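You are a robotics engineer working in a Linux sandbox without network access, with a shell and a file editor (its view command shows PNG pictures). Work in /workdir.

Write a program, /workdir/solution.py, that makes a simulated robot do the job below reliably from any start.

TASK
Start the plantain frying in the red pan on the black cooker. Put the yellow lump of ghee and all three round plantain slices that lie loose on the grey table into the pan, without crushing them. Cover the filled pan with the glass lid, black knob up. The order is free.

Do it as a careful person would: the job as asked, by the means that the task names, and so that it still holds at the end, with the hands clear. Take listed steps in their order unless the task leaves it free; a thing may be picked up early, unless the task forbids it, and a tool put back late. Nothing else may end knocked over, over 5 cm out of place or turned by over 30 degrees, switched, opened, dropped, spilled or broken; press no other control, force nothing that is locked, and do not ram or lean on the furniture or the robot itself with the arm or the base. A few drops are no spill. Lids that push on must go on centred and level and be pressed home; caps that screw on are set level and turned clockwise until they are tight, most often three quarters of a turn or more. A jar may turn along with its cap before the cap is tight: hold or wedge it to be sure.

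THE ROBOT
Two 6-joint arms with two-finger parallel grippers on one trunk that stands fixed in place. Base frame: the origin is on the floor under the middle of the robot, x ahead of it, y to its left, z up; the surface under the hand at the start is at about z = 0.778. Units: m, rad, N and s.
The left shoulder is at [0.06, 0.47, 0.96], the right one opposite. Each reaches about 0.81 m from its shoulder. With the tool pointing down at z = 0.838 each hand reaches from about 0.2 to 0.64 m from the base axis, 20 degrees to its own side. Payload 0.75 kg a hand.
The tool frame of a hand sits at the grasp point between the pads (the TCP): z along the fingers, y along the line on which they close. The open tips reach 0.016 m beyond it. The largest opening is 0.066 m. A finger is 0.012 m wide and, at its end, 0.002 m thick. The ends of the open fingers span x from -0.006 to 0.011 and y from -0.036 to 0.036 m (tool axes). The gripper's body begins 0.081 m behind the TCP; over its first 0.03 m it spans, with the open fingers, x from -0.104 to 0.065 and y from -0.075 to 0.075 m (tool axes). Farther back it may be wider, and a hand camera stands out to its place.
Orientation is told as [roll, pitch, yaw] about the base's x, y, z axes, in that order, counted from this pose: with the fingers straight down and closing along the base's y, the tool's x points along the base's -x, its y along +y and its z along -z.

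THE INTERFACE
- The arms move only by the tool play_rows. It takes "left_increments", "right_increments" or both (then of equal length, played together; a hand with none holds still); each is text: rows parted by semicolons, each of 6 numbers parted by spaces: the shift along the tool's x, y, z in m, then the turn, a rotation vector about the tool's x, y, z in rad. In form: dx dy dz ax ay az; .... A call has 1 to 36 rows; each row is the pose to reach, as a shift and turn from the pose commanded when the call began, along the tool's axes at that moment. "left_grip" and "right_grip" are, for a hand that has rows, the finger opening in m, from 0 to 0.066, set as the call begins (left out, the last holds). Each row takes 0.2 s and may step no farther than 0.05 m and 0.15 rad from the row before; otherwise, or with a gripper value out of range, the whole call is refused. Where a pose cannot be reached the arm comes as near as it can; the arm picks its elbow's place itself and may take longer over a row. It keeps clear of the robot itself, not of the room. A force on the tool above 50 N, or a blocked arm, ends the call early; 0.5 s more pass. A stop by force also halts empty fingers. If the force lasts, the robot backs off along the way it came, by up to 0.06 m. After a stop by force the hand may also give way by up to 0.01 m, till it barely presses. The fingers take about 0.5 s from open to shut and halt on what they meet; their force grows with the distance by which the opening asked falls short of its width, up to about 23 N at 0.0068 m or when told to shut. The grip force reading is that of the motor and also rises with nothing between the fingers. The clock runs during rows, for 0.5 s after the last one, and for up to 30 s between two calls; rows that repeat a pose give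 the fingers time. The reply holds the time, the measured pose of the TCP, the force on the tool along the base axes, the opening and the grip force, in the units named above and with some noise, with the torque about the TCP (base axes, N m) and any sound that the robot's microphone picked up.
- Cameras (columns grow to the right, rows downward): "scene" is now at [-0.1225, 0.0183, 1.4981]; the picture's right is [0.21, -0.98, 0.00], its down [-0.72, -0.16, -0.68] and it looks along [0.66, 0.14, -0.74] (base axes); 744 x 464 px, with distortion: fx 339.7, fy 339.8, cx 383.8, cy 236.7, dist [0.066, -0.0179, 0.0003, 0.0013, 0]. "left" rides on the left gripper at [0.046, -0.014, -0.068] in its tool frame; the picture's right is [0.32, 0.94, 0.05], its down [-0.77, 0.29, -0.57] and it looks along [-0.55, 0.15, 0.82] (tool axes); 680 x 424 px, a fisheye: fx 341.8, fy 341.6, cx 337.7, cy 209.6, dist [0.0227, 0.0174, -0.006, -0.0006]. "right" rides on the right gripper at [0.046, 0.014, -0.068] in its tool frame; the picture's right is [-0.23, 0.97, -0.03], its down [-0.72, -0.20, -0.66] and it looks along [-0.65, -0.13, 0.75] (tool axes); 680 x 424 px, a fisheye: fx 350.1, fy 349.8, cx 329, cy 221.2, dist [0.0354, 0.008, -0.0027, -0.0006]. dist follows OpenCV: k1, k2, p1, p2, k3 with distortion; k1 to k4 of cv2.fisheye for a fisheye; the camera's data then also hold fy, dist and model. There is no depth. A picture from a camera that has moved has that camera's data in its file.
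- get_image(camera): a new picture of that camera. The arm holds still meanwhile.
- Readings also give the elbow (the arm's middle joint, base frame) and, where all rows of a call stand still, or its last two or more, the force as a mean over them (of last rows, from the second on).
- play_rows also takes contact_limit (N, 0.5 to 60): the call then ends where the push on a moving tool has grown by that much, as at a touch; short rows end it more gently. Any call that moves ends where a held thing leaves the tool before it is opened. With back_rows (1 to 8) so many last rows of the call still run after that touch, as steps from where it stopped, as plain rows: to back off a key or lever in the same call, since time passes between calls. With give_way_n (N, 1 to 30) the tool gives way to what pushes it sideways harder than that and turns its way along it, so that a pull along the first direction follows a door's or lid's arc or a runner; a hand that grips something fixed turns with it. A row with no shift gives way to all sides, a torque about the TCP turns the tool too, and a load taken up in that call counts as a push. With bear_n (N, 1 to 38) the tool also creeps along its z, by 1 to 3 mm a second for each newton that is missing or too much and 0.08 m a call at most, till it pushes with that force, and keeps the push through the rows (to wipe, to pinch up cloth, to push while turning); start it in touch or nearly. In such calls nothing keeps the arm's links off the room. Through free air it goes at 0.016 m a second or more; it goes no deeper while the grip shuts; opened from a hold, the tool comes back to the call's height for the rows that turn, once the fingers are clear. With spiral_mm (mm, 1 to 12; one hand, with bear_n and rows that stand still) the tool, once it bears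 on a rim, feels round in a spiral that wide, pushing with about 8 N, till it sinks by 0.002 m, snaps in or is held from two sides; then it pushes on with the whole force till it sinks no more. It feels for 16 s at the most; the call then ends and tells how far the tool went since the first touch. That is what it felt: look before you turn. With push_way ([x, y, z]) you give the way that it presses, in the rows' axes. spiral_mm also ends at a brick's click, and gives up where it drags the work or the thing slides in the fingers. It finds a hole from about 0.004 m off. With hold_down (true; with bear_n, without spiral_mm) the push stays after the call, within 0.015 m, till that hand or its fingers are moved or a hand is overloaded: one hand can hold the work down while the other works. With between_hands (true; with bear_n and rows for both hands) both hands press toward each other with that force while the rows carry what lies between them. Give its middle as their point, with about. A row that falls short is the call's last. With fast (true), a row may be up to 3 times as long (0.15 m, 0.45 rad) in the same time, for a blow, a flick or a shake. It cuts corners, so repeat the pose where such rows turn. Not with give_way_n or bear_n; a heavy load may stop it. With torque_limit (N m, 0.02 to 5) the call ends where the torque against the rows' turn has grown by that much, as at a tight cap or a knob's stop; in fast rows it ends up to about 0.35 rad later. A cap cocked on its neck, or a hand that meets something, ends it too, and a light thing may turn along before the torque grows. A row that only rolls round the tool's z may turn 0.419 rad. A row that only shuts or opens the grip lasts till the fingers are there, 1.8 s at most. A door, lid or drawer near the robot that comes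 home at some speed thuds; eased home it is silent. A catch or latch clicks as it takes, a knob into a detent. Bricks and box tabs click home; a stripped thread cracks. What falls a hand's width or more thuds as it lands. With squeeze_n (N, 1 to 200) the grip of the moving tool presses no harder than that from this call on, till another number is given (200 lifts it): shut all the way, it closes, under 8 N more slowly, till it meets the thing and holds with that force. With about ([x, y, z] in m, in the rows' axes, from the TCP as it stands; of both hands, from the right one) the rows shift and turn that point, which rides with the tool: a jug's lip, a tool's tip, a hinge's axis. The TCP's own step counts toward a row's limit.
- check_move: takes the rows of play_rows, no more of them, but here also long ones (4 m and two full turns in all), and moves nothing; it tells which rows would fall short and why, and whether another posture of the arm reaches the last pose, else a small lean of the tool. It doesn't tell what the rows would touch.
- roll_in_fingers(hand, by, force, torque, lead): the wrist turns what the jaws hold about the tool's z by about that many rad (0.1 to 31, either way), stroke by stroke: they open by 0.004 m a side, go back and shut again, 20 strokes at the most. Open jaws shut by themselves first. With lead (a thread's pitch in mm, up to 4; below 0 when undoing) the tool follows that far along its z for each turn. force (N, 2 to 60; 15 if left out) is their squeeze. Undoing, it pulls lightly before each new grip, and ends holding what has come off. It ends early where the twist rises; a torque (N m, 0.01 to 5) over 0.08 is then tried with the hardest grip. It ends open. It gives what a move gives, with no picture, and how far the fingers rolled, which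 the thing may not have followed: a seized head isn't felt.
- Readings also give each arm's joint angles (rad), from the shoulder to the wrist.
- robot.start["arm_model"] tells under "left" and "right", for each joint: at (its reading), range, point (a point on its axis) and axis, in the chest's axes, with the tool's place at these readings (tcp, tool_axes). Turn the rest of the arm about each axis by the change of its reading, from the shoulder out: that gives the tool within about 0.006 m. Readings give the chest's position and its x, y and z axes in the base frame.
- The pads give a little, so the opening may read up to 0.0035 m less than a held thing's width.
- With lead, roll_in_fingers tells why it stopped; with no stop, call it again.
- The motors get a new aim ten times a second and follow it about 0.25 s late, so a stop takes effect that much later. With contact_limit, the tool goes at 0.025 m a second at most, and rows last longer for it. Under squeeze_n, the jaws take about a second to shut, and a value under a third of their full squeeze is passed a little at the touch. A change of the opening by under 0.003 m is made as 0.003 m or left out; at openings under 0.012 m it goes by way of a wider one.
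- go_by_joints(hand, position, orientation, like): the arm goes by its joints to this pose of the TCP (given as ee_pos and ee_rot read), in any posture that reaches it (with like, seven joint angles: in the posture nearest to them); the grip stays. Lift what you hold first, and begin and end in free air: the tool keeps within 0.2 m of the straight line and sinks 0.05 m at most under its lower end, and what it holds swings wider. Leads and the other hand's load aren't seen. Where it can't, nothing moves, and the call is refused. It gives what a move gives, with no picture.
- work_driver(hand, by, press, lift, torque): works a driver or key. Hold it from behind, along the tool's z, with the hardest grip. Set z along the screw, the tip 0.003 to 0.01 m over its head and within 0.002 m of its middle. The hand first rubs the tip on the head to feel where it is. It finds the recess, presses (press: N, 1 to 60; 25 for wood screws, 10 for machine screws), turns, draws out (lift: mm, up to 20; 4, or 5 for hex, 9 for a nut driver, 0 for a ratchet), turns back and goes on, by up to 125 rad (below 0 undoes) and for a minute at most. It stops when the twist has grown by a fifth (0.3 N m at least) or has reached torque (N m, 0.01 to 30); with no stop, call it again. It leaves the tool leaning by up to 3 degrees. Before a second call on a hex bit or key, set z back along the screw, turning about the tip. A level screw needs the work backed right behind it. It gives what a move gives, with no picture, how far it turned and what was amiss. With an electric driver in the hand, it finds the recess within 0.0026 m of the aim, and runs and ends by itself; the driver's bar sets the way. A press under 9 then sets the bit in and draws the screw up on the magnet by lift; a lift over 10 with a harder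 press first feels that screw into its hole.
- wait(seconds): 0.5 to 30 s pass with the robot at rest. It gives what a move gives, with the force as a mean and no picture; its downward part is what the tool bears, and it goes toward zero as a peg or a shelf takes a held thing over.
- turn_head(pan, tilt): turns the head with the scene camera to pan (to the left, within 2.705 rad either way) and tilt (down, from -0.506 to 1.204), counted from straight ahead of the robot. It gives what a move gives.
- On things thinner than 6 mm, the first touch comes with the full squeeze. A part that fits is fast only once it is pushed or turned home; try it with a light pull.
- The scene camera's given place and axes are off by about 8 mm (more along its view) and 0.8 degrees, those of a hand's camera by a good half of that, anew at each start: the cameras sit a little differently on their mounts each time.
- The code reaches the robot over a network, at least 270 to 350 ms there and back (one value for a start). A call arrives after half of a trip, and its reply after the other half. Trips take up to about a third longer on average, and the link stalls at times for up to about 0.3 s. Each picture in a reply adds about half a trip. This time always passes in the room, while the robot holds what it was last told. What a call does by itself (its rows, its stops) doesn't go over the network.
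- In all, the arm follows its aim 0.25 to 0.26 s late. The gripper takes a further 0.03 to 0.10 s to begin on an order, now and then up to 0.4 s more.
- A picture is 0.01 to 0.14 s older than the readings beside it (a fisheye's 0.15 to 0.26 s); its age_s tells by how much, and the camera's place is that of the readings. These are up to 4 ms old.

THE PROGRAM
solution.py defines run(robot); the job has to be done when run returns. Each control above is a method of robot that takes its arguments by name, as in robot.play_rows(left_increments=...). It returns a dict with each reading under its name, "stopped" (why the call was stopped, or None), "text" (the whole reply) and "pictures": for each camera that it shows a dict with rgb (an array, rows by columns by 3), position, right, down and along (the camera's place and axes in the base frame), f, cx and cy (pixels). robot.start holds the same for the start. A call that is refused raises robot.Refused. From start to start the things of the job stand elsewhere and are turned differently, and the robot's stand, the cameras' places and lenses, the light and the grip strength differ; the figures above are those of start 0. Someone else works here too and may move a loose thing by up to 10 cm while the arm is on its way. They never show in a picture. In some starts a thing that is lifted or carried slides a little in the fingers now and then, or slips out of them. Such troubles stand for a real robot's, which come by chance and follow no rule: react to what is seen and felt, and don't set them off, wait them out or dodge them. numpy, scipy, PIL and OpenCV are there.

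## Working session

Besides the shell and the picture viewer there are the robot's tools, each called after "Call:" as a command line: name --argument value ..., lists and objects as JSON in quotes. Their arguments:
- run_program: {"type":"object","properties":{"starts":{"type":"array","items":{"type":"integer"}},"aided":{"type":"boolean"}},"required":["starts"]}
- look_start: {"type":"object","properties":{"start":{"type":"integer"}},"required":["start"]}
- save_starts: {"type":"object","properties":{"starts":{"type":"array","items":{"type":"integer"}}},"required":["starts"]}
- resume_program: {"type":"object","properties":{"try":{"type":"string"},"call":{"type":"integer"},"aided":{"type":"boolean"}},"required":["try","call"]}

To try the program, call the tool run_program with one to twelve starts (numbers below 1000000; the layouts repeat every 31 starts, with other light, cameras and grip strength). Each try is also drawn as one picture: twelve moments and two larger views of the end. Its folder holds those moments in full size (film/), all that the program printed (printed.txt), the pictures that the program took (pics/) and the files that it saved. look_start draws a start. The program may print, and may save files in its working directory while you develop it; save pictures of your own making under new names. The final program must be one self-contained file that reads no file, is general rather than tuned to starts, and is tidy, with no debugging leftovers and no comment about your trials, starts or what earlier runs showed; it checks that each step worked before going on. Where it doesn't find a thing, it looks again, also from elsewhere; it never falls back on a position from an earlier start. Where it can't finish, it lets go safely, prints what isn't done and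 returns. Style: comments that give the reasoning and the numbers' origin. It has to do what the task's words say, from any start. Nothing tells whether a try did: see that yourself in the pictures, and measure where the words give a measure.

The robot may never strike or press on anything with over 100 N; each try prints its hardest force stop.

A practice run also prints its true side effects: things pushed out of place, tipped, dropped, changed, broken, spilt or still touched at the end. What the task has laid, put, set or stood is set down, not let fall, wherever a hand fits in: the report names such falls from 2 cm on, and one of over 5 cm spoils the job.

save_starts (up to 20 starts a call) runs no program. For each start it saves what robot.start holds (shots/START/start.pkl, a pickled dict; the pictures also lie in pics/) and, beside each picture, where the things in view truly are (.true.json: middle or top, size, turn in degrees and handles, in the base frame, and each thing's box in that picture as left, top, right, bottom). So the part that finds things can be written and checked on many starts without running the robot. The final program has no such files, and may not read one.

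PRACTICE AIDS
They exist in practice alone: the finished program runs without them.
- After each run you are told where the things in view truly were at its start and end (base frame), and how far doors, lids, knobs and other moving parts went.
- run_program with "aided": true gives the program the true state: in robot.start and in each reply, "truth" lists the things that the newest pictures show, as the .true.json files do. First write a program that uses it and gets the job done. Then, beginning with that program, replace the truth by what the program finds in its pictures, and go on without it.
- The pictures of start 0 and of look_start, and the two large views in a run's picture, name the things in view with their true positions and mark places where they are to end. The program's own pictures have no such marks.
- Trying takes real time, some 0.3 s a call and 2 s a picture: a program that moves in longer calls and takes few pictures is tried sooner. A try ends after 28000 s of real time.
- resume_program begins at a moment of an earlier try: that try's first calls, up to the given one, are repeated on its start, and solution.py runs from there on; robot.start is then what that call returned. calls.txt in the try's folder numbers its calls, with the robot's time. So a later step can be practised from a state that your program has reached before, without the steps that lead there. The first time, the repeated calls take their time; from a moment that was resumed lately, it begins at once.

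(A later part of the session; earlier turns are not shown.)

```bash
cd /workdir && cat src/30*.py src/40*.py
```

```text
# ---------------------------------------------------------------- the map

class Touch:
    """The moment at which a hand's fingertips rest on the table; the map takes it like a view."""

    def __init__(self, hand, reading):
        self.camera = hand
        self.tool = self.told = read_pose(reading, hand)
        self.opening = reading[hand + "_gripper_width"]


class Map:
    """Least-squares estimate of the things' places and of the cameras' and arms' errors."""

    PIXEL = 0.003       # the angle of one pixel, taken as the error of a sighting

    def __init__(self, arms):
        self.arms = arms
        self.value, self.prior = {}, {}
        self.sightings = {}                 # view: [(kind, landmark, rays)]
        self.latest = {}                    # hand: its newest view in the map
        # A camera's error is a turn and a shift, of the sizes that the robot's data state.
        self.add("scene", np.zeros(6), [0.012] * 3 + [0.008, 0.008, 0.012])
        for hand in arms:
            self.add((hand, "mount"), np.zeros(6), [0.008] * 3 + [0.005] * 3)
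            # An arm's error is an offset of each joint, largest in the wrist, and a sag.
            self.add((hand, "arm"), np.zeros(9), [0.02] * 3 + [0.045] * 3 + [0.003, 0.003, 0.006])
        self.add("table", [TABLE_Z], [0.04])

    def add(self, name, value, spread):
        self.value[name] = np.array(value, float)
        self.prior[name] = np.array(value, float), np.array(spread, float)

    def landmark(self, place, height, height_spread, extra=0.0, extra_spread=1.0):
        """A new landmark: x, y, its height over the table and a radius or a direction."""
        name = len(self.value)
        self.add(name, [place[0], place[1], height, extra], [0.1, 0.1, height_spread, extra_spread])
        return name

    @property
    def table(self):
        return self.value["table"][0]

    def where(self, landmark):
        return self.value[landmark][:3] + self.table * UP

    def extra(self, landmark):
        return self.value[landmark][3]

    def arm_error(self, hand, twists, view=None):
        """Turn and shift from the read pose of the TCP to its true pose."""
        offsets = self.value[hand, "arm"]
        error = twists @ (offsets[:6] + self.value.get(view, 0.0))
        return turn(error[:3]), error[3:] + offsets[6:]

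    def place(self, view):
        """Put a view's camera where the map now holds it to have been."""
        origin, axes = view.told
        if view.camera == "scene":
            error = self.value["scene"]
            view.origin, view.axes = origin + axes @ error[3:], axes @ turn(error[:3])
            return
        position, tool = view.tool
        if not hasattr(view, "twists"):
            view.twists = self.arms[view.camera].twists(position, tool)
        twist, shift = self.arm_error(view.camera, view.twists, view)
        mount = self.value[view.camera, "mount"]
        view.true_tool = position + shift, twist @ tool
        view.origin = position + shift + twist @ (origin - position + tool @ mount[3:])
        view.axes = twist @ axes @ turn(mount[:3])

    def note(self, view, kind, landmark, rays):
        if view not in self.sightings and view.camera != "scene":
            # The joints' play makes each posture's error a little different.
            self.add(view, np.zeros(6), [0.0015] * 3 + [0.008, 0.006, 0.008])
            self.latest[view.camera] = view
        self.sightings.setdefault(view, []).append((kind, landmark, rays))

    def misfits(self, view):
        """For each sighting of a view, how far it is from the map, in standard errors."""
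        self.place(view)
        misfits = []
        for kind, landmark, rays in self.sightings[view]:
            if kind == "point":
                misfit = (view.rays_to(self.where(landmark)) - rays) / self.PIXEL
                misfit /= np.hypot(1, 0.001 / self.PIXEL    # a lump's middle is vague by 1 mm
                                   / np.linalg.norm(self.where(landmark) - view.origin))
            elif kind == "width":
                distance = np.linalg.norm(self.where(landmark) - view.origin)
                misfit = np.array([self.extra(landmark) / distance - rays]) / (2 * self.PIXEL)
            elif kind in ("tips", "touch"):
                position, tool = view.true_tool
                ends = np.array([finger_outline(side, view.opening)[:4] for side in (1, -1)])
                ends = position + ends @ tool.T
                misfit = ((view.rays_to(ends[:, 0]) - rays).ravel() / self.PIXEL if kind == "tips"
                          else np.array([ends[..., 2].min() - self.table]) / 0.0007)
            else:
                middle, extra = self.where(landmark), self.extra(landmark)
                places = view.on_level(rays, middle[2])
                if kind == "ring":
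                    off = np.linalg.norm(places - middle, axis=1) - extra
                else:
                    off = (places - middle) @ heading(extra - (kind == "right edge") * np.pi / 2)
                # Neighbouring places on a curve err alike; ten of them count as one.
                misfit = off / np.linalg.norm(places - view.origin, axis=1) / self.PIXEL / 10 ** 0.5
            misfits.append(misfit)
        return misfits

    def solve(self, tolerances=(20, 6, 3)):
        """Gauss-Newton steps that give less and less weight to sightings that don't fit."""
        ends = np.cumsum([len(value) for value in self.value.values()])
        slots = {name: np.arange(end - len(value), end)
                 for (name, value), end in zip(self.value.items(), ends)}
        mean, spread = (np.concatenate([prior[i] for prior in self.prior.values()]) for i in (0, 1))
        for tolerance in tolerances:
            normal = np.diag(spread ** -2.0)
            gradient = (np.concatenate(list(self.value.values())) - mean) / spread ** 2
            for view, sightings in self.sightings.items():
                names = ["scene"] if view.camera == "scene" else [
                    (view.camera, "arm"), (view.camera, "mount"), view]
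                names += dict.fromkeys(["table"] + [s[1] for s in sightings if s[1] is not None])
                misfits = self.misfits(view)
                weight = np.concatenate([np.full(len(m), 1 / (1 + m @ m / tolerance ** 2))
                                         for m in misfits])
                misfit, slopes = np.concatenate(misfits), []
                for name in names:
                    for i in range(len(self.value[name])):
                        self.value[name][i] += 1e-5
                        slopes.append((np.concatenate(self.misfits(view)) - misfit) / 1e-5)
                        self.value[name][i] -= 1e-5
                slopes, used = np.array(slopes), np.concatenate([slots[name] for name in names])
                normal[np.ix_(used, used)] += slopes * weight @ slopes.T
                gradient[used] += slopes * weight @ misfit
            step = np.linalg.solve(normal, gradient)
            for name, slot in slots.items():
                self.value[name] -= step[slot]
        for view in self.sightings:
            self.place(view)


# ---------------------------------------------------------------- the arms

class Arm:
    """One arm's geometry and moves. Targets are true places of the point between the fingertips.

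    The shoulder's friction makes a rising hand trail its command by up to 4 cm, a sinking one
    by a few millimetres. So every exact place is approached from above, and lifts are generous.
    """

    def __init__(self, job, hand):
        self.job, self.hand = job, hand
        start = job.reading
        model = start["arm_model"][hand]
        shoulder, elbow, wrist = (np.array(model["point"][i]) for i in (1, 3, 5))
        self.shoulder = shoulder + start["chest position"]
        self.upper, self.fore = np.linalg.norm(elbow - shoulder), np.linalg.norm(wrist - elbow)
        self.wrist = np.array(model["tool_axes"]) @ (wrist - model["tcp"])
        self.least_rise = (np.arcsin((elbow - shoulder)[2] / self.upper)
                           - (model["range"][1][1] - model["at"][1]))
        self.command = read_pose(start, hand)
        self.frictions = []                     # the bearing after each move of a sinking shoulder
        camera, (position, axes) = start["pictures"][hand], self.command
        self.lens = (camera["position"] - position) @ axes
        self.camera_body = self.lens - 0.01 * np.array(camera["along"]) @ axes

    # Geometry; position and axes are the TCP's and may be stacks of them.

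    def azimuth(self, place):
        return np.arctan2(place[1] - self.shoulder[1], place[0] - self.shoulder[0])

    def posture(self, position, axes):
        """Elbow, wrist, and by how much the wrist could go farther out."""
        wrist = position + axes @ self.wrist
        span = wrist - self.shoulder
        out, length = unit(span * [1, 1, 0]), np.linalg.norm(span, axis=-1, keepdims=True)
        slope = np.arcsin(span[..., 2:] / length)

        def elbow_at(rise):
            return self.shoulder + self.upper * (np.cos(rise) * out + np.sin(rise) * UP)

        cosine = (self.upper ** 2 + length ** 2 - self.fore ** 2) / (2 * self.upper * length)
        # Reach ends at the shoulder's stop, or with the elbow 0.24 rad short of straight.
        farthest = elbow_at(np.maximum(self.least_rise, slope + 0.12))
        return (elbow_at(slope + np.arccos(np.clip(cosine, -1, 1))), wrist,
                self.fore - np.linalg.norm(wrist - farthest, axis=-1))

    def reaches(self, position, axes, spare=0.001):
        """In reach, and with the wrist bent down: a straight one can't turn the hand sideways."""
        elbow, wrist, left = self.posture(position, axes)
        under = unit(np.cross(np.cross(UP, wrist - self.shoulder), wrist - elbow))
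        return (left > spare) & ((under * axes[..., 2]).sum(-1) > 0.2)

    def bend(self, position, axes):
        """The elbow's angle. Under about 1 rad, the hand bobs by millimetres at every order."""
        length = np.linalg.norm(position + axes @ self.wrist - self.shoulder, axis=-1)
        return 2 * np.arccos(np.minimum(length / (self.upper + self.fore), 1))

    def twists(self, position, axes):
        """Turn and shift of the TCP for one radian of each joint, as columns."""
        elbow, wrist, _ = self.posture(position, axes)
        side, forearm = unit(np.cross(UP, wrist - self.shoulder)), unit(wrist - elbow)
        lines = [(UP, self.shoulder), (side, self.shoulder), (side, elbow), (forearm, wrist),
                 (unit(np.cross(forearm, axes[:, 2])), wrist), (axes[:, 2], wrist)]
        return np.array([[*axis, *np.cross(axis, position - point)] for axis, point in lines]).T

    def body(self, opening):
        """The hand's outline as balls (x, y, z, radius) in tool axes."""
        points = [*finger_outline(1, opening), *finger_outline(-1, opening)]
        points += itertools.product((-0.021, 0.021), np.linspace(-0.075, 0.075, 11),
                                    (-0.081, -0.1))                                     # rail
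        points += itertools.product((-0.104, -0.06), (-0.022, 0.022), (-0.085, -0.12))  # bracket
        balls = [(*point, 0.0) for point in points] + [(*self.camera_body, 0.013)]
        return np.array(balls + [(-0.008, 0.0, z, 0.03) for z in (-0.12, -0.16, -0.2)])

    # Readings.

    def error(self, position, axes):
        world = self.job.map
        return world.arm_error(self.hand, self.twists(position, axes), world.latest.get(self.hand))

    def wrist_error(self):
        position, axes = read_pose(self.job.reading, self.hand)
        twist, shift = self.error(position, axes)
        return shift + (twist - np.eye(3)) @ axes @ self.wrist

    def pose(self):
        """True place of the point between the fingertips, and the tool's true axes."""
        position, axes = read_pose(self.job.reading, self.hand)
        twist, shift = self.error(position, axes)
        return position + shift + twist @ axes @ TIP, twist @ axes

    @property
    def tip(self):
        return self.pose()[0]

    @property
    def opening(self):
        return self.job.reading[self.hand + "_gripper_width"]

    @property
    def bearing(self):
        """The moment in N m that holds the shoulder up besides its motor: friction and touch.
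        Unlike the force reading itself, it is free of the elbow's friction."""
        position, axes = read_pose(self.job.reading, self.hand)
        lever = position + axes @ self.wrist - self.shoulder
        return np.cross(lever, self.job.reading[self.hand + "_force"]) @ unit(np.cross(lever, UP))

    def touches(self):
        """Friction at rest is a quarter more than in motion; 0.9 N m is three times the noise."""
        return self.bearing > 1.25 * np.percentile(self.frictions or [2.5], 75) + 0.9

    # Moves.

    def call(self, rows, **options):
        text = ";".join(" ".join(f"{number:.5f}" for number in row) for row in rows)
        before = self.job.reading[self.hand + "_joint angles"][1]
        self.job.reading = self.job.robot.play_rows(**{self.hand + "_increments": text}, **options)
        position, axes = read_pose(self.job.reading, self.hand)
        trace('%.1f'%self.job.reading['clock'],self.hand[0],len(rows),'cmd',self.command[0],'err',np.round(1000*(position-self.command[0]),1),np.round(np.degrees(turn_vector(axes@self.command[1].T)),1),'b %.1f'%self.bearing,'w',self.opening,self.job.reading[self.hand+'_grasp_force'],'q',self.job.reading[self.hand+'_joint angles'],self.job.reading['stopped']) #dbg
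        astray = (np.linalg.norm(position - self.command[0]) > 0.08
                  or np.linalg.norm(turn_vector(axes.T @ self.command[1])) > 0.22)
        if self.job.reading["stopped"] or astray:
            self.command = position, axes       # the next rows count from where it halted
            raise Trouble(f"the {self.hand} arm halted: {self.job.reading['stopped'] or 'short'}")
        if self.job.reading[self.hand + "_joint angles"][1] > before + 0.012:
            self.frictions.append(self.bearing)

    def play(self, position, axes, pace):
        """Go straight to a commanded pose of the TCP, easing in and out; pace 1 is the fastest."""
        while True:
            start, frame = self.command
            whole = np.concatenate([(position - start) @ frame, turn_vector(frame.T @ axes)])
            # Easing makes the longest row pi / 2 times the mean; rows allow 0.05 m and 0.15 rad.
            rows = max(np.linalg.norm(whole[:3]) / 0.03, np.linalg.norm(whole[3:]) / 0.09) / pace
            share = min(1.0, 35 / max(rows, 1))
            whole *= share
            self.command = start + frame @ whole[:3], frame @ turn(whole[3:])
            ease = 0.5 - 0.5 * np.cos(np.linspace(0, np.pi, int(rows * share) + 2)[1:])
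            self.call(ease[:, None] * whole)
            if share == 1.0:
                return

    def resync(self):
        """Rows count from the last command, which drifts where one falls short; this sets it anew."""
        position, axes = self.command
        self.job.reading = self.job.robot.go_by_joints(
            hand=self.hand, position=position.tolist(),
            orientation=Rotation.from_matrix(axes @ DOWN).as_euler("xyz").tolist(),
            like=[float(angle) for angle in self.job.reading[self.hand + "_joint angles"]])

    def move(self, tip, axes, pace=1.0):
        """Bring the fingertips to a place; the hand leans more or less where reach demands it."""
        side = unit(np.cross(tip - self.shoulder, UP))
        for lean in sorted(np.arange(-50, 100) * 0.01, key=abs):
            true_axes = turn(lean * side) @ axes
            position = tip - true_axes @ TIP
            twist, shift = self.error(position, true_axes)
            if self.reaches(position - shift, twist.T @ true_axes):
                return self.play(position - shift, twist.T @ true_axes, pace)
        raise Trouble(f"{np.round(tip, 2)} is out of the {self.hand} arm's reach")

    def nudge(self, shift, pace=0.5):
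        """Shift the fingertips a little by waist, shoulder and wrist. The elbow stays, since
        a nearly straight arm would turn each of its millimetres into several in height."""
        position, axes = self.command
        goal = position + axes @ TIP + shift
        for _ in range(4):
            tip, wrist = position + axes @ TIP, position + axes @ self.wrist
            side = unit(np.cross(UP, wrist - self.shoulder))
            lines = [(side, wrist), (side, self.shoulder), (UP, self.shoulder)]
            effect = np.column_stack([np.cross(axis, tip - point) for axis, point in lines])
            for (axis, point), angle in zip(lines, np.linalg.solve(effect, goal - tip)):
                swing = turn(axis * angle)
                position, axes = point + swing @ (position - point), swing @ axes
        self.play(position, axes, pace)

    def swing_up(self, height, pace=0.5):
        """Raise the command by the shoulder alone, which always stays within reach."""
        position, axes = self.command
        side = unit(np.cross(position + axes @ self.wrist - self.shoulder, UP))
        swing = turn(side * height / apart(position, self.shoulder))
        self.play(self.shoulder + swing @ (position - self.shoulder), swing @ axes, pace)

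    def descend(self, goal, beyond=0.0):
        """Sink onto a place in ever shorter steps, each making good the sideways error, and on
        by up to beyond. Ends at a touch, and tells whether there was one."""
        for _ in range(25):
            gap = goal - self.tip
            if gap[2] > beyond - 0.0015:
                return False
            # The arm gives about 1 mm for each newton, so a last step of 3 mm touches lightly.
            sideways = np.clip(flat(gap), -0.012, 0.012) * (gap[2] < -0.003)
            self.nudge(sideways + min(0.6 * gap[2], -0.003) * UP)
            if self.touches():
                return True
        raise Trouble(f"the {self.hand} hand doesn't come down")

    def grip(self, opening, squeeze):
        self.call(np.zeros((1, 6)), squeeze_n=squeeze,
                  **{self.hand + "_grip": float(np.clip(opening, 0, OPEN))})
```

```bash
cd /workdir && cat src/45*.py; cat dev/ed.py dev/wrap.py dev/build.sh dev/replay.py dev/h6.py dev/gr.sh dev/ld.sh
```

```text
# ---------------------------------------------------------------- what is where

class Food:
    """A piece of food outside the pan."""

    def __init__(self, landmark, blob):
        self.landmark, self.support = landmark, blob.support
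        self.shape = blob                   # the sighting from most nearly above
        self.yellows = []                   # its colour in each picture of the hand's camera
        self.last = None                    # the view and the ray of the newest sighting
        self.grasp = self.seat = None       # the tool's axes as it was taken; its place in them


class Kitchen(Map):
    """The map, with the things of the job as its landmarks."""

    # The pan's cross-section, as shares of its radius and depth: floor, wall, rim and handle.
    PAN_PROFILE = np.array([(0.0, 0.06), (0.62, 0.06), (0.85, 0.3), (1.0, 1.0), (1.25, 1.42),
                            (1.39, 1.42)])

    def __init__(self, arms):
        super().__init__(arms)
        self.pan = self.cooker = self.knob = None       # the cooker's is its far right corner
        self.rim_ray = None                 # from the head's camera to the middle of the pan's rim
        self.food = []
        self.filling = []                   # places of the food in the pan, from its centre

    def level(self, support):
        top = self.where(self.cooker)[2]
        return {"table": self.table, "cooker": top, "pan": top + 0.004}[support]

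    def spot(self, food):
        """A piece's place, on the line of its newest sighting in case it was moved a little."""
        view, ray = food.last
        sight = view.axes @ ray
        return view.origin + sight * (sight @ (self.where(food.landmark) - view.origin))

    def beside_cooker(self, points):
        """Horizontal distance from the cooker, whose corners are rounded by 15 mm."""
        yaw = self.extra(self.cooker)
        local = (points - self.where(self.cooker)) @ np.column_stack([-heading(yaw),
                                                                      heading(yaw + np.pi / 2)])
        beyond = np.maximum(abs(local - COOKER_SIZE / 2) - COOKER_SIZE / 2 + 0.015, 0)
        return np.maximum(np.linalg.norm(beyond, axis=-1) - 0.015, 0)

    def surface(self, view, ray):
        """What a piece of food on this ray lies on, and that surface's level."""
        rim = self.where(self.pan)
        if apart(view.on_level(ray, rim[2]), rim) < self.extra(self.pan):
            support = "pan"
        elif self.beside_cooker(view.on_level(ray, self.level("cooker"))) == 0:
            support = "cooker"
        else:
            support = "table"
        return support, self.level(support)

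    def clearance(self, points, but=None):
        """Distance of points from cooker, pan and food, each taken as solid down to the table,
        so that a hand which is clear stays clear on its way straight up."""
        def distance(sideways, top):
            return np.hypot(np.maximum(sideways, 0), np.maximum(points[..., 2] - top, 0))

        def radius(centre):
            return np.linalg.norm((points - centre)[..., :2], axis=-1)

        rim, top = self.where(self.pan), self.level("cooker")
        least, out = distance(self.beside_cooker(points), top), radius(rim)
        for share in np.linspace(*self.PAN_PROFILE[[1, -1], 0], 15)[1:]:
            height = top + (rim[2] - top) * np.interp(share, *self.PAN_PROFILE.T)
            least = np.minimum(least, distance(abs(out - share * self.extra(self.pan)), height))
        lumps = [self.where(food.landmark) for food in self.food if food is not but]
        for lump in lumps + [rim + offset for offset in self.filling]:
            least = np.minimum(least, distance(radius(lump) - FOOD_RADIUS, lump[2] + FOOD_MIDDLE))
        return least

    # Sightings.

    def note_fingertips(self, view):
        """The open fingers' tips, seen by the hand's own camera, show how that camera sits.
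        They stay put in its pictures, so one sighting holds the median of all."""
        tips = self.tips[view.camera]
        for side, found in tips.items():
            tip = find_fingertip(view, side)
            found += [] if tip is None else [tip]
        if all(tips.values()):
            for other, sightings in self.sightings.items():
                if other.camera == view.camera:
                    sightings[:] = [sighting for sighting in sightings if sighting[0] != "tips"]
            self.note(view, "tips", None, view.rays([np.median(tips[side], 0) for side in (1, -1)]))
            self.solve((200, 20))
        print('tips',{s:(len(t),np.median(t,0) if t else 0) for s,t in tips.items()},self.value[view.camera,"mount"]*1000) #dbg

    def rim_in(self, view, span):
        """Places on the pan's rim, sought within span of where it was; None if it isn't seen."""
        if self.pan is None:
            guess, radius = np.array([0.47, 0.0, self.table + COOKER_HEIGHT + PAN_DEPTH]), PAN_RADIUS
        else:
            guess, radius = self.where(self.pan), self.extra(self.pan)
        ring = search_ring(view, guess, radius * np.linspace(0.9, 1.1, 11), span)
        places = trace_ring(view, *ring, 0.01)
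        print('  rim',view.camera,len(places),*( [fit_circle(places)[0]-guess,'%.4f'%fit_circle(places)[1]] if len(places)>5 else [])) #dbg
        return places if len(places) > 0.3 * len(ANGLES) else None

    def note_pan(self, view, doubt):
        """Enter the rim. If it is farther off than the camera can err, the pan has been moved."""
        places = self.rim_in(view, 0.25 if self.pan is None else 0.13)
        if places is None:
            return False
        centre = fit_circle(places)[0]
        if self.pan is None:
            self.pan = self.landmark(centre, COOKER_HEIGHT + PAN_DEPTH, 0.004, PAN_RADIUS, 0.004)
        elif apart(centre, self.where(self.pan)) > doubt:
            print('  PAN MOVED') #dbg
            height, radius = self.value[self.pan][2:]
            self.pan = self.landmark(centre, height, 0.001, radius, 0.001)
        self.note(view, "ring", self.pan, view.rays_to(places))
        if view.camera == "scene":
            self.rim_ray = view.rays_to(find_band(view, centre, 0.01))
        return True

    def find_cooker(self, view):
        """Trace the right and the far edge of the black top that the pan stands on."""
        middle = flat(self.where(self.pan)) + (self.table + COOKER_HEIGHT) * UP
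        ahead, left = heading(0.0), heading(np.pi / 2)
        right = trace_edge(view, middle - 0.16 * (ahead + left), ahead, -left, 0.32, 0.12, 0.35)
        if len(right) < 20:
            return False
        yaw = np.arctan(np.polyfit(right[:, 0], right[:, 1], 1)[0])
        ahead, left = heading(yaw), heading(yaw + np.pi / 2)
        start = middle + 0.16 * ahead + (right.mean(axis=0) - middle) @ left * left
        far = trace_edge(view, start, left, ahead, COOKER_SIZE[1], 0.1, 0.04)
        if len(far) < 10:
            return False
        corner = start + (far.mean(axis=0) - start) @ ahead * ahead
        self.cooker = self.landmark(corner, COOKER_HEIGHT, 0.002, yaw, 0.1)
        return True

    def note_cooker(self, view, doubt):
        corner, yaw = self.where(self.cooker), self.extra(self.cooker)
        ahead, left = heading(yaw), heading(yaw + np.pi / 2)
        for kind, along, outward, length in (("far edge", left, ahead, COOKER_SIZE[1]),
                                             ("right edge", -ahead, -left, COOKER_SIZE[0])):
            # From outside, the cooker's side shows, and the outline is its foot instead.
            if (view.origin - corner) @ outward < -0.01:
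                places = trace_edge(view, corner, along, outward, length, doubt + 0.01, 0.15)
                if len(places) >= 10:
                    self.note(view, kind, self.cooker, view.rays_to(places))

    def note_food(self, view, doubt, discover=True):
        """Enter the loose food that a view shows whole; gives the blob of each piece seen."""
        blobs = [blob for blob in find_food(view, self.surface)
                 if blob.whole and blob.support != "pan"]
        seen = {}
        if blobs and self.food:
            places = np.array([self.where(food.landmark) for food in self.food])
            sights = unit(places - view.origin)[:, None]
            gaps = np.array([blob.centre for blob in blobs]) - places[:, None]
            gaps -= sights * (gaps * sights).sum(axis=2, keepdims=True)     # square to the sight
            # The camera's error shifts all pieces alike, by no more than doubt.
            shifts = [np.zeros(3)] + [gap for gap in gaps.reshape(-1, 3) if gap @ gap < doubt ** 2]
            shift = min(shifts, key=lambda s: 0.2 * np.linalg.norm(s) + np.minimum(
                np.linalg.norm(gaps - s, axis=2).min(axis=1), 0.015).sum())
            for food, misses in zip(self.food, np.linalg.norm(gaps - shift, axis=2)):
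                if misses.min() < 0.012 and blobs[misses.argmin()] not in seen.values():
                    seen[food] = blobs[misses.argmin()]
            print('  food shift',shift*1000,'matched',len(seen),'of',len(self.food)) #dbg
        for blob in blobs:
            if discover and blob.is_lump() and blob not in seen.values():
                landmark = self.landmark(blob.centre, blob.centre[2] - self.table, 0.002)
                self.food.append(Food(landmark, blob))
                seen[self.food[-1]] = blob
                print('  new food',view.camera,blob.support,blob.centre,'%.0f/%.0f y%.2f'%(blob.short*1e3,blob.long*1e3,blob.yellow)) #dbg
        for food, blob in seen.items():
            self.note(view, "point", food.landmark, blob.ray)
            food.last = view, blob.ray
            if view.camera != "scene":
                if not food.yellows or blob.steepness > food.shape.steepness:
                    food.shape = blob
                food.yellows.append(blob.yellow)
        return seen

    def note_filling(self, view):
        """Count the pieces in the pan as discs that fit into its yellow; foam is too fine."""
        rim, step = self.where(self.pan), 0.001
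        grid = level_grid(flat(rim) + (self.level("pan") + FOOD_MIDDLE) * UP, 0.11, step)
        yellow = view.sample(yellowness(view), grid) > 0.085
        yellow &= np.linalg.norm((grid - rim)[..., :2], axis=2) < 0.105
        self.filling = []
        while True:
            depth = ndimage.distance_transform_edt(yellow) * step
            if depth.max() < 0.4 * FOOD_RADIUS:
                print('  filling',np.array(self.filling)[...,:2].round(3).tolist()) #dbg
                return
            middle = grid.reshape(-1, 3)[depth.argmax()]
            self.filling.append(middle - rim)
            yellow &= np.linalg.norm(grid - middle, axis=2) > 1.2 * FOOD_RADIUS

    def note_knob(self, view, guess, doubt):
        """Enter the lid's knob; if it is farther off than the camera can err, it has been moved."""
        knobs = find_knobs(view, flat(guess) + (self.table + KNOB_HEIGHT) * UP, 0.18)
        print('  knobs',view.camera,[((k-guess).round(4),round(w,4)) for k,w in knobs]) #dbg
        if not knobs:
            return False
        knob, width = min(knobs, key=lambda found: apart(found[0], guess))
        ray, distance = view.rays_to(knob), np.linalg.norm(knob - view.origin)
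        if (self.knob is None
                or np.linalg.norm(view.rays_to(self.where(self.knob)) - ray) * distance > doubt):
            self.knob = self.landmark(knob, KNOB_HEIGHT, 0.003, KNOB_WIDTH, 0.001)
        self.note(view, "point", self.knob, ray)
        self.note(view, "width", self.knob, width / distance)
        self.solve()
        return True

    def cord_side(self, view):
        """The way from the knob to where the black cord lies on the lid's band; 0 if it doesn't."""
        band = flat(self.where(self.knob)) + (self.table + 0.015) * UP
        darkest = view.sample(view.grey, circle(band, LID_RADIUS + np.arange(-7, 15) * 0.002))
        pull = np.maximum(0.55 - darkest.min(axis=1), 0) @ circle(np.zeros(3), [1.0])[:, 0]
        print('  cord',pull) #dbg
        return unit(pull) if np.linalg.norm(pull) > 3 else np.zeros(3)      # 3: some 6 cm of cord

    def lid_offset(self, view, rise):
        """From the pan's rim to the lid's band, if that is so much higher. The head's camera
        has seen both from one place, so its error drops out."""
        seated = view.on_level(self.rim_ray, self.where(self.pan)[2]) + rise * UP
        print('  lid ring',find_band(view, seated, 0.05) - seated);lidtruth() #dbg
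        return find_band(view, seated, 0.05) - seated


def sub(f,a,b):
    s=open(f).read(); assert s.count(a)==1,(f,s.count(a),a); open(f,'w').write(s.replace(a,b))
def between(f,a,b,new):
    s=open(f).read(); assert s.count(a)==1,(f,s.count(a),a); i=s.index(a); j=s.index(b,i) if b else len(s); open(f,'w').write(s[:i]+new+s[j:])
H,V,M,A,K,J=('/workdir/src/'+n+'.py' for n in '10_head 20_view 30_map 40_arm 45_kitchen 50_job'.split())

# ---- development wrapper
import builtins,pickle,traceback
np.set_printoptions(precision=4,suppress=True,linewidth=220)
_F=open('trace.txt','w');_LOG=[];_T={};_N=[0]
def trace(*a): builtins.print('      .',*a,file=_F,flush=True)
def print(*a):
    builtins.print(*a,file=_F,flush=True)
    if isinstance(a[0],str) and a[0][:1].isupper(): builtins.print(*a)
class _Robot:
    def __init__(s,r): s.r=r;s.start=r.start;s.Refused=r.Refused;_LOG.append(('start',{},r.start));s.tr(r.start)
    def tr(s,r):
        for t in r.get('truth') or []:
            k=t['name']
            if k=='plantain slice':
                near=[q for q in _T if q.startswith(k) and apart(_T[q]['centre'],t['centre'])<.02];k=near[0] if near else k+str(len(_T))
            _T[k]=t
    def __getattr__(s,n):
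        def f(**k):
            r=getattr(s.r,n)(**k);_LOG.append((n,k,r));s.tr(r)
            if n=='get_image':_N[0]+=1;builtins.print('  [pic %d call %d %s]'%(_N[0],len(_LOG)-1,k['camera']),file=_F,flush=True)
            return r
        return f
def report(job,tag):
    K=job.map;o=[]
    if 'induction cooker' in _T:
        ck=_T['induction cooker'];z0=ck['foot_top_z'][0];yaw=np.radians(ck['yaw']);cor=np.array(ck['centre'])+.155*heading(yaw)+.1915*heading(yaw-np.pi/2)+[0,0,.03]
        r=lambda v:np.round(1000*np.array(v),1)
        o+=['table',r(K.table-z0),'corner',r(K.where(K.cooker)-cor),'pan',r(K.where(K.pan)-[*_T['red kadai pan']['centre'][:2],z0+.125])]
        F=np.array([t['centre'] for k,t in _T.items() if k.startswith('plantain s') or k=='ghee lump'])
        for f in K.food:
            p=K.where(f.landmark);o+=[r(p-F[np.linalg.norm(F-p,axis=1).argmin()])]
        if K.knob is not None and 'glass pan lid' in _T: o+=['knob',r(K.where(K.knob)-_T['glass pan lid']['handles'][0])]
    print('  report',tag,*o)
def lidtruth():
    if 'glass pan lid' in _T:
        l,p=_T['glass pan lid'],_T['red kadai pan'];print('  lidtruth',np.array(l['centre'])-p['centre'],'tilt',l['tilt'],'foot',round(l['foot_top_z'][0]-p['foot_top_z'][0],4))
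_run=run
def run(robot):
    try: _run(_Robot(robot))
    except Exception: print('Crash',traceback.format_exc())
    finally: pickle.dump(_LOG,open('log.pkl','wb'))
#!/bin/bash
cd /workdir
if [ "$1" = dev ]; then cat src/*.py dev/wrap.py $2 > solution.py; else cat src/*.py | grep -v '#dbg$' > solution.py; fi
python -m py_compile solution.py && wc -l solution.py
"""replay(run, npic) -> (module dict, job) with the run's own solution.py, stopped at the first call after picture npic"""
import pickle,sys,os,builtins
class Stop(BaseException): pass
def replay(run,npic,patch=lambda s:s):
    d='/workdir/runs/'+run.replace('_','_start');L=pickle.load(open(d+'/log.pkl','rb'));os.chdir('/tmp')
    G={};exec(patch(open(d+'/solution.py').read()),G);jobs=[];views=[]
    G['print']=lambda *a:None
    J=G['Job'];init=J.__init__;look=J.look
    def i2(s,r): jobs.append(s);init(s,r)
    def l2(s,c): v=look(s,c);views.append(v);return v
    J.__init__=i2;J.look=l2
    class R:
        start=L[0][2];Refused=KeyError;i=0;n=0
        def __getattr__(s,name):
            def f(**k):
                R.i+=1
                if R.n>=npic or R.i>=len(L): raise Stop
                assert L[R.i][0]==name,(R.i,name,L[R.i][0])
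                R.n+=name=='get_image';return L[R.i][2]
            return f
    try: G['_run'](G['_Robot'](R()))
    except Stop: pass
    return G,jobs[0],views
from g1 import *
import re
for d in sorted(glob.glob('/workdir/runs/01[45]_*')):
    L=pickle.load(open(f'{d}/log.pkl','rb'));job=Job(types.SimpleNamespace(start=L[0][2]));o=d[-11:]
    old=[re.findall(r'array\(\[ *(\d+), *(\d+)\]',l) for l in open(d+'/trace.txt') if l.startswith('tips')]
    old=[np.array(x,int) for x in old if len(x)==2]
    for hi,hand in enumerate(('right','left')):
        F={1:[],-1:[]};n=0;g=0
        for name,k,r in L:
            if name!='get_image': job.reading=r
            if name in('start','get_image') and hand in r['pictures'] and job.reading[hand+'_gripper_width']>.0645 and n<8:
                v=job.view_of(hand,r);n+=1;g=np.maximum(g,cv2.GaussianBlur(v.grey,(0,0),.7))
                for s in F:
                    t=find_fingertip(v,g,s)
                    if t is not None: F[s].append([*t,n])
        for i,s in enumerate(F):
            o+=' |'+OUT[i-2][4:].replace('.0 ',' ').replace('0.','.')
            if not F[s]: o+=' NONE';continue
            a=np.array(F[s]);m=np.median(a[:,:2],0);o+=' %s%s m%.0f o%.0f'%(hand[0],''.join(map(str,a[:,2])),np.linalg.norm(a[:,:2]-m,axis=1).max(),np.linalg.norm(old[hi][i]-m))
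    builtins.print(o)
#!/bin/bash
# one line per grasp
for d in "$@"; do echo "== $d"; grep -v '^      \.' $d/trace.txt | grep 'plan swing\|  width\|touch\|eased\|gripped\|holds\|Looking\|lid ring\|lidtruth\|filling\|MOVED' | python -c "
import sys,re
o=''
for l in sys.stdin:
    l=re.sub(r'-?0\.\d{3,4}(?=[ \]\n])|-?0\.(?= |\])',lambda m:'%.0f'%(1000*float(m.group())),l) if 'filling' not in l and 'lid ring' not in l else l
    l=' '.join(l.split()).replace('[ ','[').replace(' ]',']')
    if l.startswith('filling'): l='N%d'%(l.count('[')-1)
    for a,b in (('plan swing','\nsw'),(' roll 0.00',''),(' short 0 aside 0',''),('ghee False',''),('ghee True','GHEE'),('touch at','T'),('holds: share','h'),(' opening',' o'),('gripped knob','\nknob'),('gripped','G'),('eased','E'),('width','w'),('lid ring','R'),('lidtruth','=')): l=l.replace(a,b)
    o+=' '+l
print(o)"; done
#!/bin/bash
for d in "$@"; do echo -n "${d##*start}: "; grep -v '^      \.' $d/trace.txt | sed -n '/knobs/,$p' | grep 'knobs left\|cord\|sidestep\|lifted\|lid touch\|gripped\|Looking\|lid ring\|lidtruth\|MOVED\|lid lean' | python -c "
import sys,re
o='';last=''
for l in sys.stdin:
    if 'cord' not in l and 'lean' not in l: l=re.sub(r'-?0\.\d{2,4}\b|-?0\.(?=[ ,\]])',lambda m:'%.0f'%(1000*float(m.group())) if 'knobs' not in l else '%.1f'%(1000*float(m.group())),l)
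    l=' '.join(l.split()).replace('[ ','[').replace(' ]',']')
    for a,b in (('lid ring','R'),('lidtruth','='),('gripped knob','G'),('lid touch','T'),('np.float64',''),('array',''),('knobs left','K'),(' 0]',']'),(' -0]',']'),(' tilt ','t'),('(',''),(')','')): l=l.replace(a,b)
    l=re.sub(r' foot.*','',l)
    if l[0]=='=':
        if l==last: continue
        last=l
    o+=' '+l[:90]
print(o)"; done
```

```bash
cd /workdir && sed -n 1,290p src/50*.py
```

```text
# ---------------------------------------------------------------- the job

class Job:
    BACK = 0.06         # the last look is taken from this far back along the fingers
    OVER = 0.04         # the last approach comes straight down from this height

    def __init__(self, robot):
        self.robot, self.reading = robot, robot.start
        self.left, self.right = Arm(self, "left"), Arm(self, "right")
        self.map = Kitchen({"left": self.left, "right": self.right})
        self.backdrops = {hand: [self.view_of(hand, robot.start)] for hand in ("left", "right")}
        self.ghee_yellow = 0.55             # deeper yellow is ghee; set anew once all are seen
        self.held = None                    # the food in the right hand
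        self.patience = 20
        self.laid = self.lost = 0           # pieces seen to arrive in the pan, and slipped away

    # Looking.

    def view_of(self, camera, reply):
        view = View(camera, reply["pictures"][camera], self.reading)
        self.map.place(view)
        return view

    def look(self, camera):
        view = self.view_of(camera, self.robot.get_image(camera=camera))
        if camera in self.backdrops and view.opening > OPEN - 0.002:
            self.backdrops[camera].append(view)
            if len(self.backdrops[camera]) > 2 and self.map.note_fingertips(self.backdrops[camera]):
                del self.backdrops[camera]
                self.map.place(view)
        if camera != "scene":
            view.mask_fingers()
        return view

    def look_at(self, arm, target, distance, swing=0.0, lean=0.0):
        """Picture a target just clear of the fingertips, with the hand at a safe height."""
        sight = unit(np.array([-0.36, 0.0, 1.0]))
        for more in np.arange(0.0, 1.2, 0.03):
            axes = attitude(arm.azimuth(target) + swing, lean + more)
            for farther in np.arange(0.0, 0.3, 0.01):
                tip = target - axes @ (arm.lens + (distance + farther) * sight - TIP)
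                if tip[2] > self.high(arm) - 0.03:
                    break
            if arm.reaches(tip - axes @ TIP, axes, 0.015):
                self.travel(arm, tip, axes)
                return self.look(arm.hand)
        raise Trouble(f"the {arm.hand} hand can't be pointed at {np.round(target, 2)}")

    # Moving about.

    def high(self, arm):
        """The height for travel: 4 cm over the pan's handles, even for a hand that trails its
        command by 4 cm. The left hand allows for the lid, be it in the hand or on the pan."""
        handles = self.map.table + COOKER_HEIGHT + PAN_DEPTH * Kitchen.PAN_PROFILE[-1, 1]
        return handles + 0.08 + (arm is self.left) * (KNOB_HEIGHT - 0.02)

    def rise(self, arm, pace=1.0):
        """Straight up to that height; the first part by the shoulder, at any reach."""
        if arm.tip[2] < self.high(arm) - 0.07:
            arm.swing_up(0.09, min(pace, 0.5))
        tip, axes = arm.pose()
        if tip[2] < self.high(arm) - 0.045:
            arm.move(flat(tip) + self.high(arm) * UP, axes, pace)

    def travel(self, arm, tip, axes, pace=1.0):
        """Up, across over everything, and down."""
        self.rise(arm, pace)
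        if tip[2] < self.high(arm):
            arm.move(flat(tip) + self.high(arm) * UP, axes, pace)
        arm.move(tip, axes, pace)

    def park(self, arm):
        """High in front of its own shoulder, where the hand hides nothing from the head."""
        self.rise(arm)
        arm.move(arm.shoulder * [1, 0.94, 1] + [0.25, 0, 0.24], attitude(0.0, 0.1))
        arm.resync()

    def easiest(self, arm, tips, axes, costs, opening, floor, but=None):
        """Index of the pose that best trades its cost against room round the hand."""
        positions = tips - axes @ TIP
        usable = np.flatnonzero(arm.reaches(positions - arm.wrist_error(), axes, 0.003))
        if not len(usable):
            raise Trouble(f"{np.round(tips[0], 2)} is out of the {arm.hand} arm's reach")
        costs = costs + 1.2 * np.maximum(1.05 - arm.bend(positions, axes), 0)
        balls = arm.body(opening)
        best, least, room = None, np.inf, 0.0
        for batch in np.array_split(usable[costs[usable].argsort()], len(usable) // 400 + 1):
            if costs[batch[0]] > least:
                break
            points = positions[batch, None] + balls[:, :3] @ axes[batch].transpose(0, 2, 1)
            # The fingers go right down and are placed exactly, so they need little room.
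            fingers = balls[:, 2] > -0.04
            rooms = np.minimum(self.map.clearance(points, but) * (1 + fingers),
                               points[..., 2] - floor + fingers) - balls[:, 3]
            rooms = rooms.min(axis=1)
            shares = np.clip(rooms / 0.02, 1e-6, 1)
            totals = costs[batch] + 3 * (1 - shares) ** 2 / np.sqrt(shares)
            if totals.min() < least:
                best, least, room = batch[totals.argmin()], totals.min(), rooms[totals.argmin()]
        print('  easiest cost %.2f room %.4f'%(least,room)) #dbg
        if room <= 0:
            raise Trouble(f"the hand has no room at {np.round(tips[best], 2)}")
        return best

    # The survey.

    def survey_cooker(self):
        for arm in (self.left, self.right):
            self.park(arm)
            self.look(arm.hand)
        for pan, tilt in ((0.0, 0.8), (-0.25, 0.7), (0.25, 0.9)):
            self.reading = self.robot.turn_head(pan=pan, tilt=tilt)
            view = self.look("scene")
            if self.map.note_pan(view, 0.03) and self.map.find_cooker(view):
                break
        else:
            view = self.look_at(self.right, np.array([0.47, 0.0, self.map.table]), 0.4)
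            if not (self.map.note_pan(view, 0.05) and self.map.find_cooker(view)):
                raise Trouble("the pan and the cooker were not found")
        self.map.note_cooker(view, 0.01)
        self.map.solve()

    def look_into_pan(self):
        world = self.map
        self.right.grip(OPEN, 200)
        view = self.look_at(self.right, world.where(world.pan) - 0.02 * UP, 0.27)
        world.note_pan(view, 0.05)
        world.solve()
        world.place(view)
        world.note_cooker(view, 0.015)
        world.solve()
        world.note_filling(view)

    def missing(self):
        """How many pieces are not in the pan; one that slipped away may have fallen into it."""
        return PIECES - int(np.clip(len(self.map.filling), self.laid, self.laid + self.lost))

    def survey_food(self):
        """Map the food that is not in the pan; a piece counts once the hand has seen it twice."""
        world, arm = self.map, self.right
        self.park(arm)
        world.food = []
        view = self.look("scene")
        world.note_pan(view, 0.006)
        world.note_food(view, 0.0)
        world.solve()
        self.look_into_pan()
        wanted = self.missing()
        # What the head doesn't see lies behind the cooker or the pan, so the hand looks there.
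        corner = flat(world.where(world.cooker)) + world.table * UP
        places = [corner + [x, y, 0] for x, y in ((0.07, 0.02), (0.07, 0.16), (-0.1, -0.03))]
        tried, found = [], []
        while len(found) < wanted and places:
            target = places.pop(0)
            for swing, lean in ((0.0, 0.0), (0.8, 0.3)):
                view = self.look_at(arm, target, 0.3, swing, lean)
                world.note_food(view, 0.04)
                world.solve()
                world.place(view)
                world.note_cooker(view, 0.01)
                world.solve()
            near = [food for food in world.food
                    if apart(world.where(food.landmark), arm.shoulder) < 0.9]
            found = [food for food in near if len(food.yellows) > 1]
            for food in [food for food in near if food not in found + tried][:len(tried) < 4]:
                tried.append(food)
                places.insert(0, world.where(food.landmark))
        world.food = sorted(found, key=lambda food: apart(world.where(food.landmark), corner))[:wanted]
        self.lost = min(self.lost, PIECES - self.laid - len(world.food))
        if len(world.food) == PIECES:
            self.ghee_yellow = np.mean(sorted(np.median(food.yellows) for food in world.food)[-2:])
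        report(self,'survey') #dbg

    # The food.

    def is_ghee(self, food):
        return np.median(food.yellows) > self.ghee_yellow

    def plan_grasp(self, food):
        """Tool axes, the fingertips' offset from the point under the food, and the share of
        its width that they get hold of: less than 1 where they stay short of its middle."""
        arm, centre = self.right, self.map.where(food.landmark)
        floor, outline = self.map.level(food.support), food.shape.outline
        swing, lean, roll = (grid.ravel() for grid in np.meshgrid(
            np.arange(-0.9, 1.3, 0.06), np.arange(0.0, 1.02, 0.035), np.arange(-3, 4) * 0.07))
        axes = attitude(arm.azimuth(centre) + swing, lean, roll)
        across = unit(axes[:, :, 1] * [1, 1, 0])
        along = np.cross(across, UP)
        width, length = (np.ptp(ways @ outline.T, axis=1) for ways in (across, along))
        # The lower corner of the lower finger is to rest on the surface. Leaning fingers
        # cross the food's middle height behind their tips, so these go that much ahead.
        height = TIP_HALF_WIDTH * abs(axes[:, 2, 0]) + OPEN / 2 * abs(axes[:, 2, 1])
        offsets = (0.008 * np.sin(lean) - 0.002)[:, None] * along + height[:, None] * UP
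        costs = (lean + 0.7 * abs(swing) + 0.5 * abs(roll) + 8 * abs(axes[:, 2, 1])
                 + self.is_ghee(food) * (width - width.min()) / 0.007)

        # Where reach or room is scarce, the tips may stay short of the middle or beside it.
        i, short, aside = (grid.ravel() for grid in np.meshgrid(
            np.arange(len(axes)), np.arange(0.0, 0.022, 0.0035), np.arange(-3, 4) * 0.004))
        offsets = offsets[i] - short[:, None] * along[i] + aside[:, None] * across[i]
        # The tips' leading corners lie 7 mm beyond the middle when they are not short at all.
        chord = np.sqrt(1 - np.clip((short - 0.007) / (length[i] / 2), 0, 1) ** 2)
        spare = (OPEN - chord * width[i]) / 2 - abs(aside)
        costs = (costs[i] + short / 0.008 + 12 * (1 - chord) + abs(aside) / 0.015
                 + 3 * np.maximum(1 - spare / 0.011, 0) ** 2)
        best = self.easiest(arm, flat(centre) + floor * UP + offsets, axes[i], costs, OPEN, floor,
                            food)
        print('  plan swing %.2f lean %.2f roll %.2f short %.3f aside %.3f width %.3f'%(swing[i[best]],lean[i[best]],roll[i[best]],short[best],aside[best],width[i[best]])) #dbg
        return axes[i[best]], offsets[best], chord[best]

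    def sees_in_hand(self, food):
        """Whether the hand's camera sees yellow all over the food's place between the fingers."""
        view = self.look("right")
        position, axes = view.true_tool
        spots = position + (food.seat + level_grid(np.zeros(3), 0.009, 0.003)) @ axes.T
        seen = view.sees(spots)
        share = (view.sample(yellowness(view), spots)[seen] > 0.085).sum() / max(seen.sum(), 1)
        print('  holds: share %.2f opening %.4f'%(share,self.right.opening)) #dbg
        return share > 0.5

    def reach_for(self, food, axes, offset):
        """Bring the open fingers down round a piece of food; gives its width between them."""
        world, arm = self.map, self.right

        def goal():
            return flat(world.spot(food)) + world.level(food.support) * UP + offset

        arm.grip(OPEN, 200)
        self.travel(arm, goal() - self.BACK * axes[:, 2], axes)
        view = self.look("right")
        blob = world.note_food(view, 0.02, discover=False).get(food)
        if blob is None:
            raise Trouble("a piece of food is no longer where it was")
        world.solve()
        report(self,'hover') #dbg
        # Measured square to the line of sight, the piece's thickness doesn't add to its width.
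        sight, rays = world.spot(food) - view.origin, blob.outline - view.origin
        width = np.ptp(rays @ axes[:, 1] / (rays @ sight)) * (sight @ sight)
        print('  width %.4f ghee %s'%(width,self.is_ghee(food))) #dbg

        arm.move(goal() + self.OVER * UP, axes, 0.5)
        if food.support == "cooker":            # nothing may press on the cooker's keys
            arm.descend(goal() + 0.003 * UP)
            return width
        # The ghee is a low dome that only tips right at the table can hold. So they feel for
        # the table, which also corrects the map; if that moves the goal, they come down anew.
        for again in range(3):
            if again:
                arm.swing_up(0.055)
            if not arm.descend(goal(), 0.015) or (arm.tip - goal())[2] > 0.014:
                raise Trouble("the fingertips don't find the table")
            print('  touch at',arm.tip-goal(),'b %.1f'%arm.bearing) #dbg
            world.note(Touch("right", self.reading), "touch", None, None)
            world.solve()
            if apart(arm.tip, goal()) < 0.004:
                break
        # Tips that press on the table don't slide. This is half of the shoulder's friction,
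        # which takes the load off them but doesn't lift them yet.
        arm.swing_up(0.02)
        print('  eased',arm.tip-goal(),'b %.1f'%arm.bearing);self.goal=goal() #dbg
        return width

    def pick(self, food, axes, offset, chord):
        world, arm = self.map, self.right
        width = chord * self.reach_for(food, axes, offset)
        tip, food.grasp = arm.pose()
        food.seat = TIP + (world.spot(food) - tip) @ food.grasp * [1, 0, 1]
        if not self.sees_in_hand(food):
            raise Trouble("a piece of food is not between the fingers")
        self.held = food
        world.food.remove(food)
        # The ghee yields even to this light force, and a slice does so in time. So the opening
        # stops the fingers too: 3.5 mm for the pads' give, and 2 mm a side to nip the food.
        arm.grip(width - 0.0075, 1.8)
        for _ in range(4):
            print('  gripped',arm.tip-self.goal,'opening',arm.opening,'b %.1f'%arm.bearing) #dbg
            if arm.opening < width - 0.001:
                break
            arm.swing_up(0.005, 0.1)            # the tips still drag on the table
        self.look('right') #dbg

    def draw_nearer(self):
        """Slide a piece that is held only by its edge back and to the right, away from the
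        cooker, to where the hand can take it properly."""
        arm, self.held, self.map.food = self.right, None, []
        tip, axes = arm.pose()
        arm.move(tip - 0.045 * heading(arm.azimuth(tip) + 0.7) + 0.025 * UP, axes, 0.15)
        print('  drawn',arm.tip-tip,arm.opening);self.look('right') #dbg
        arm.grip(OPEN, 200)
```

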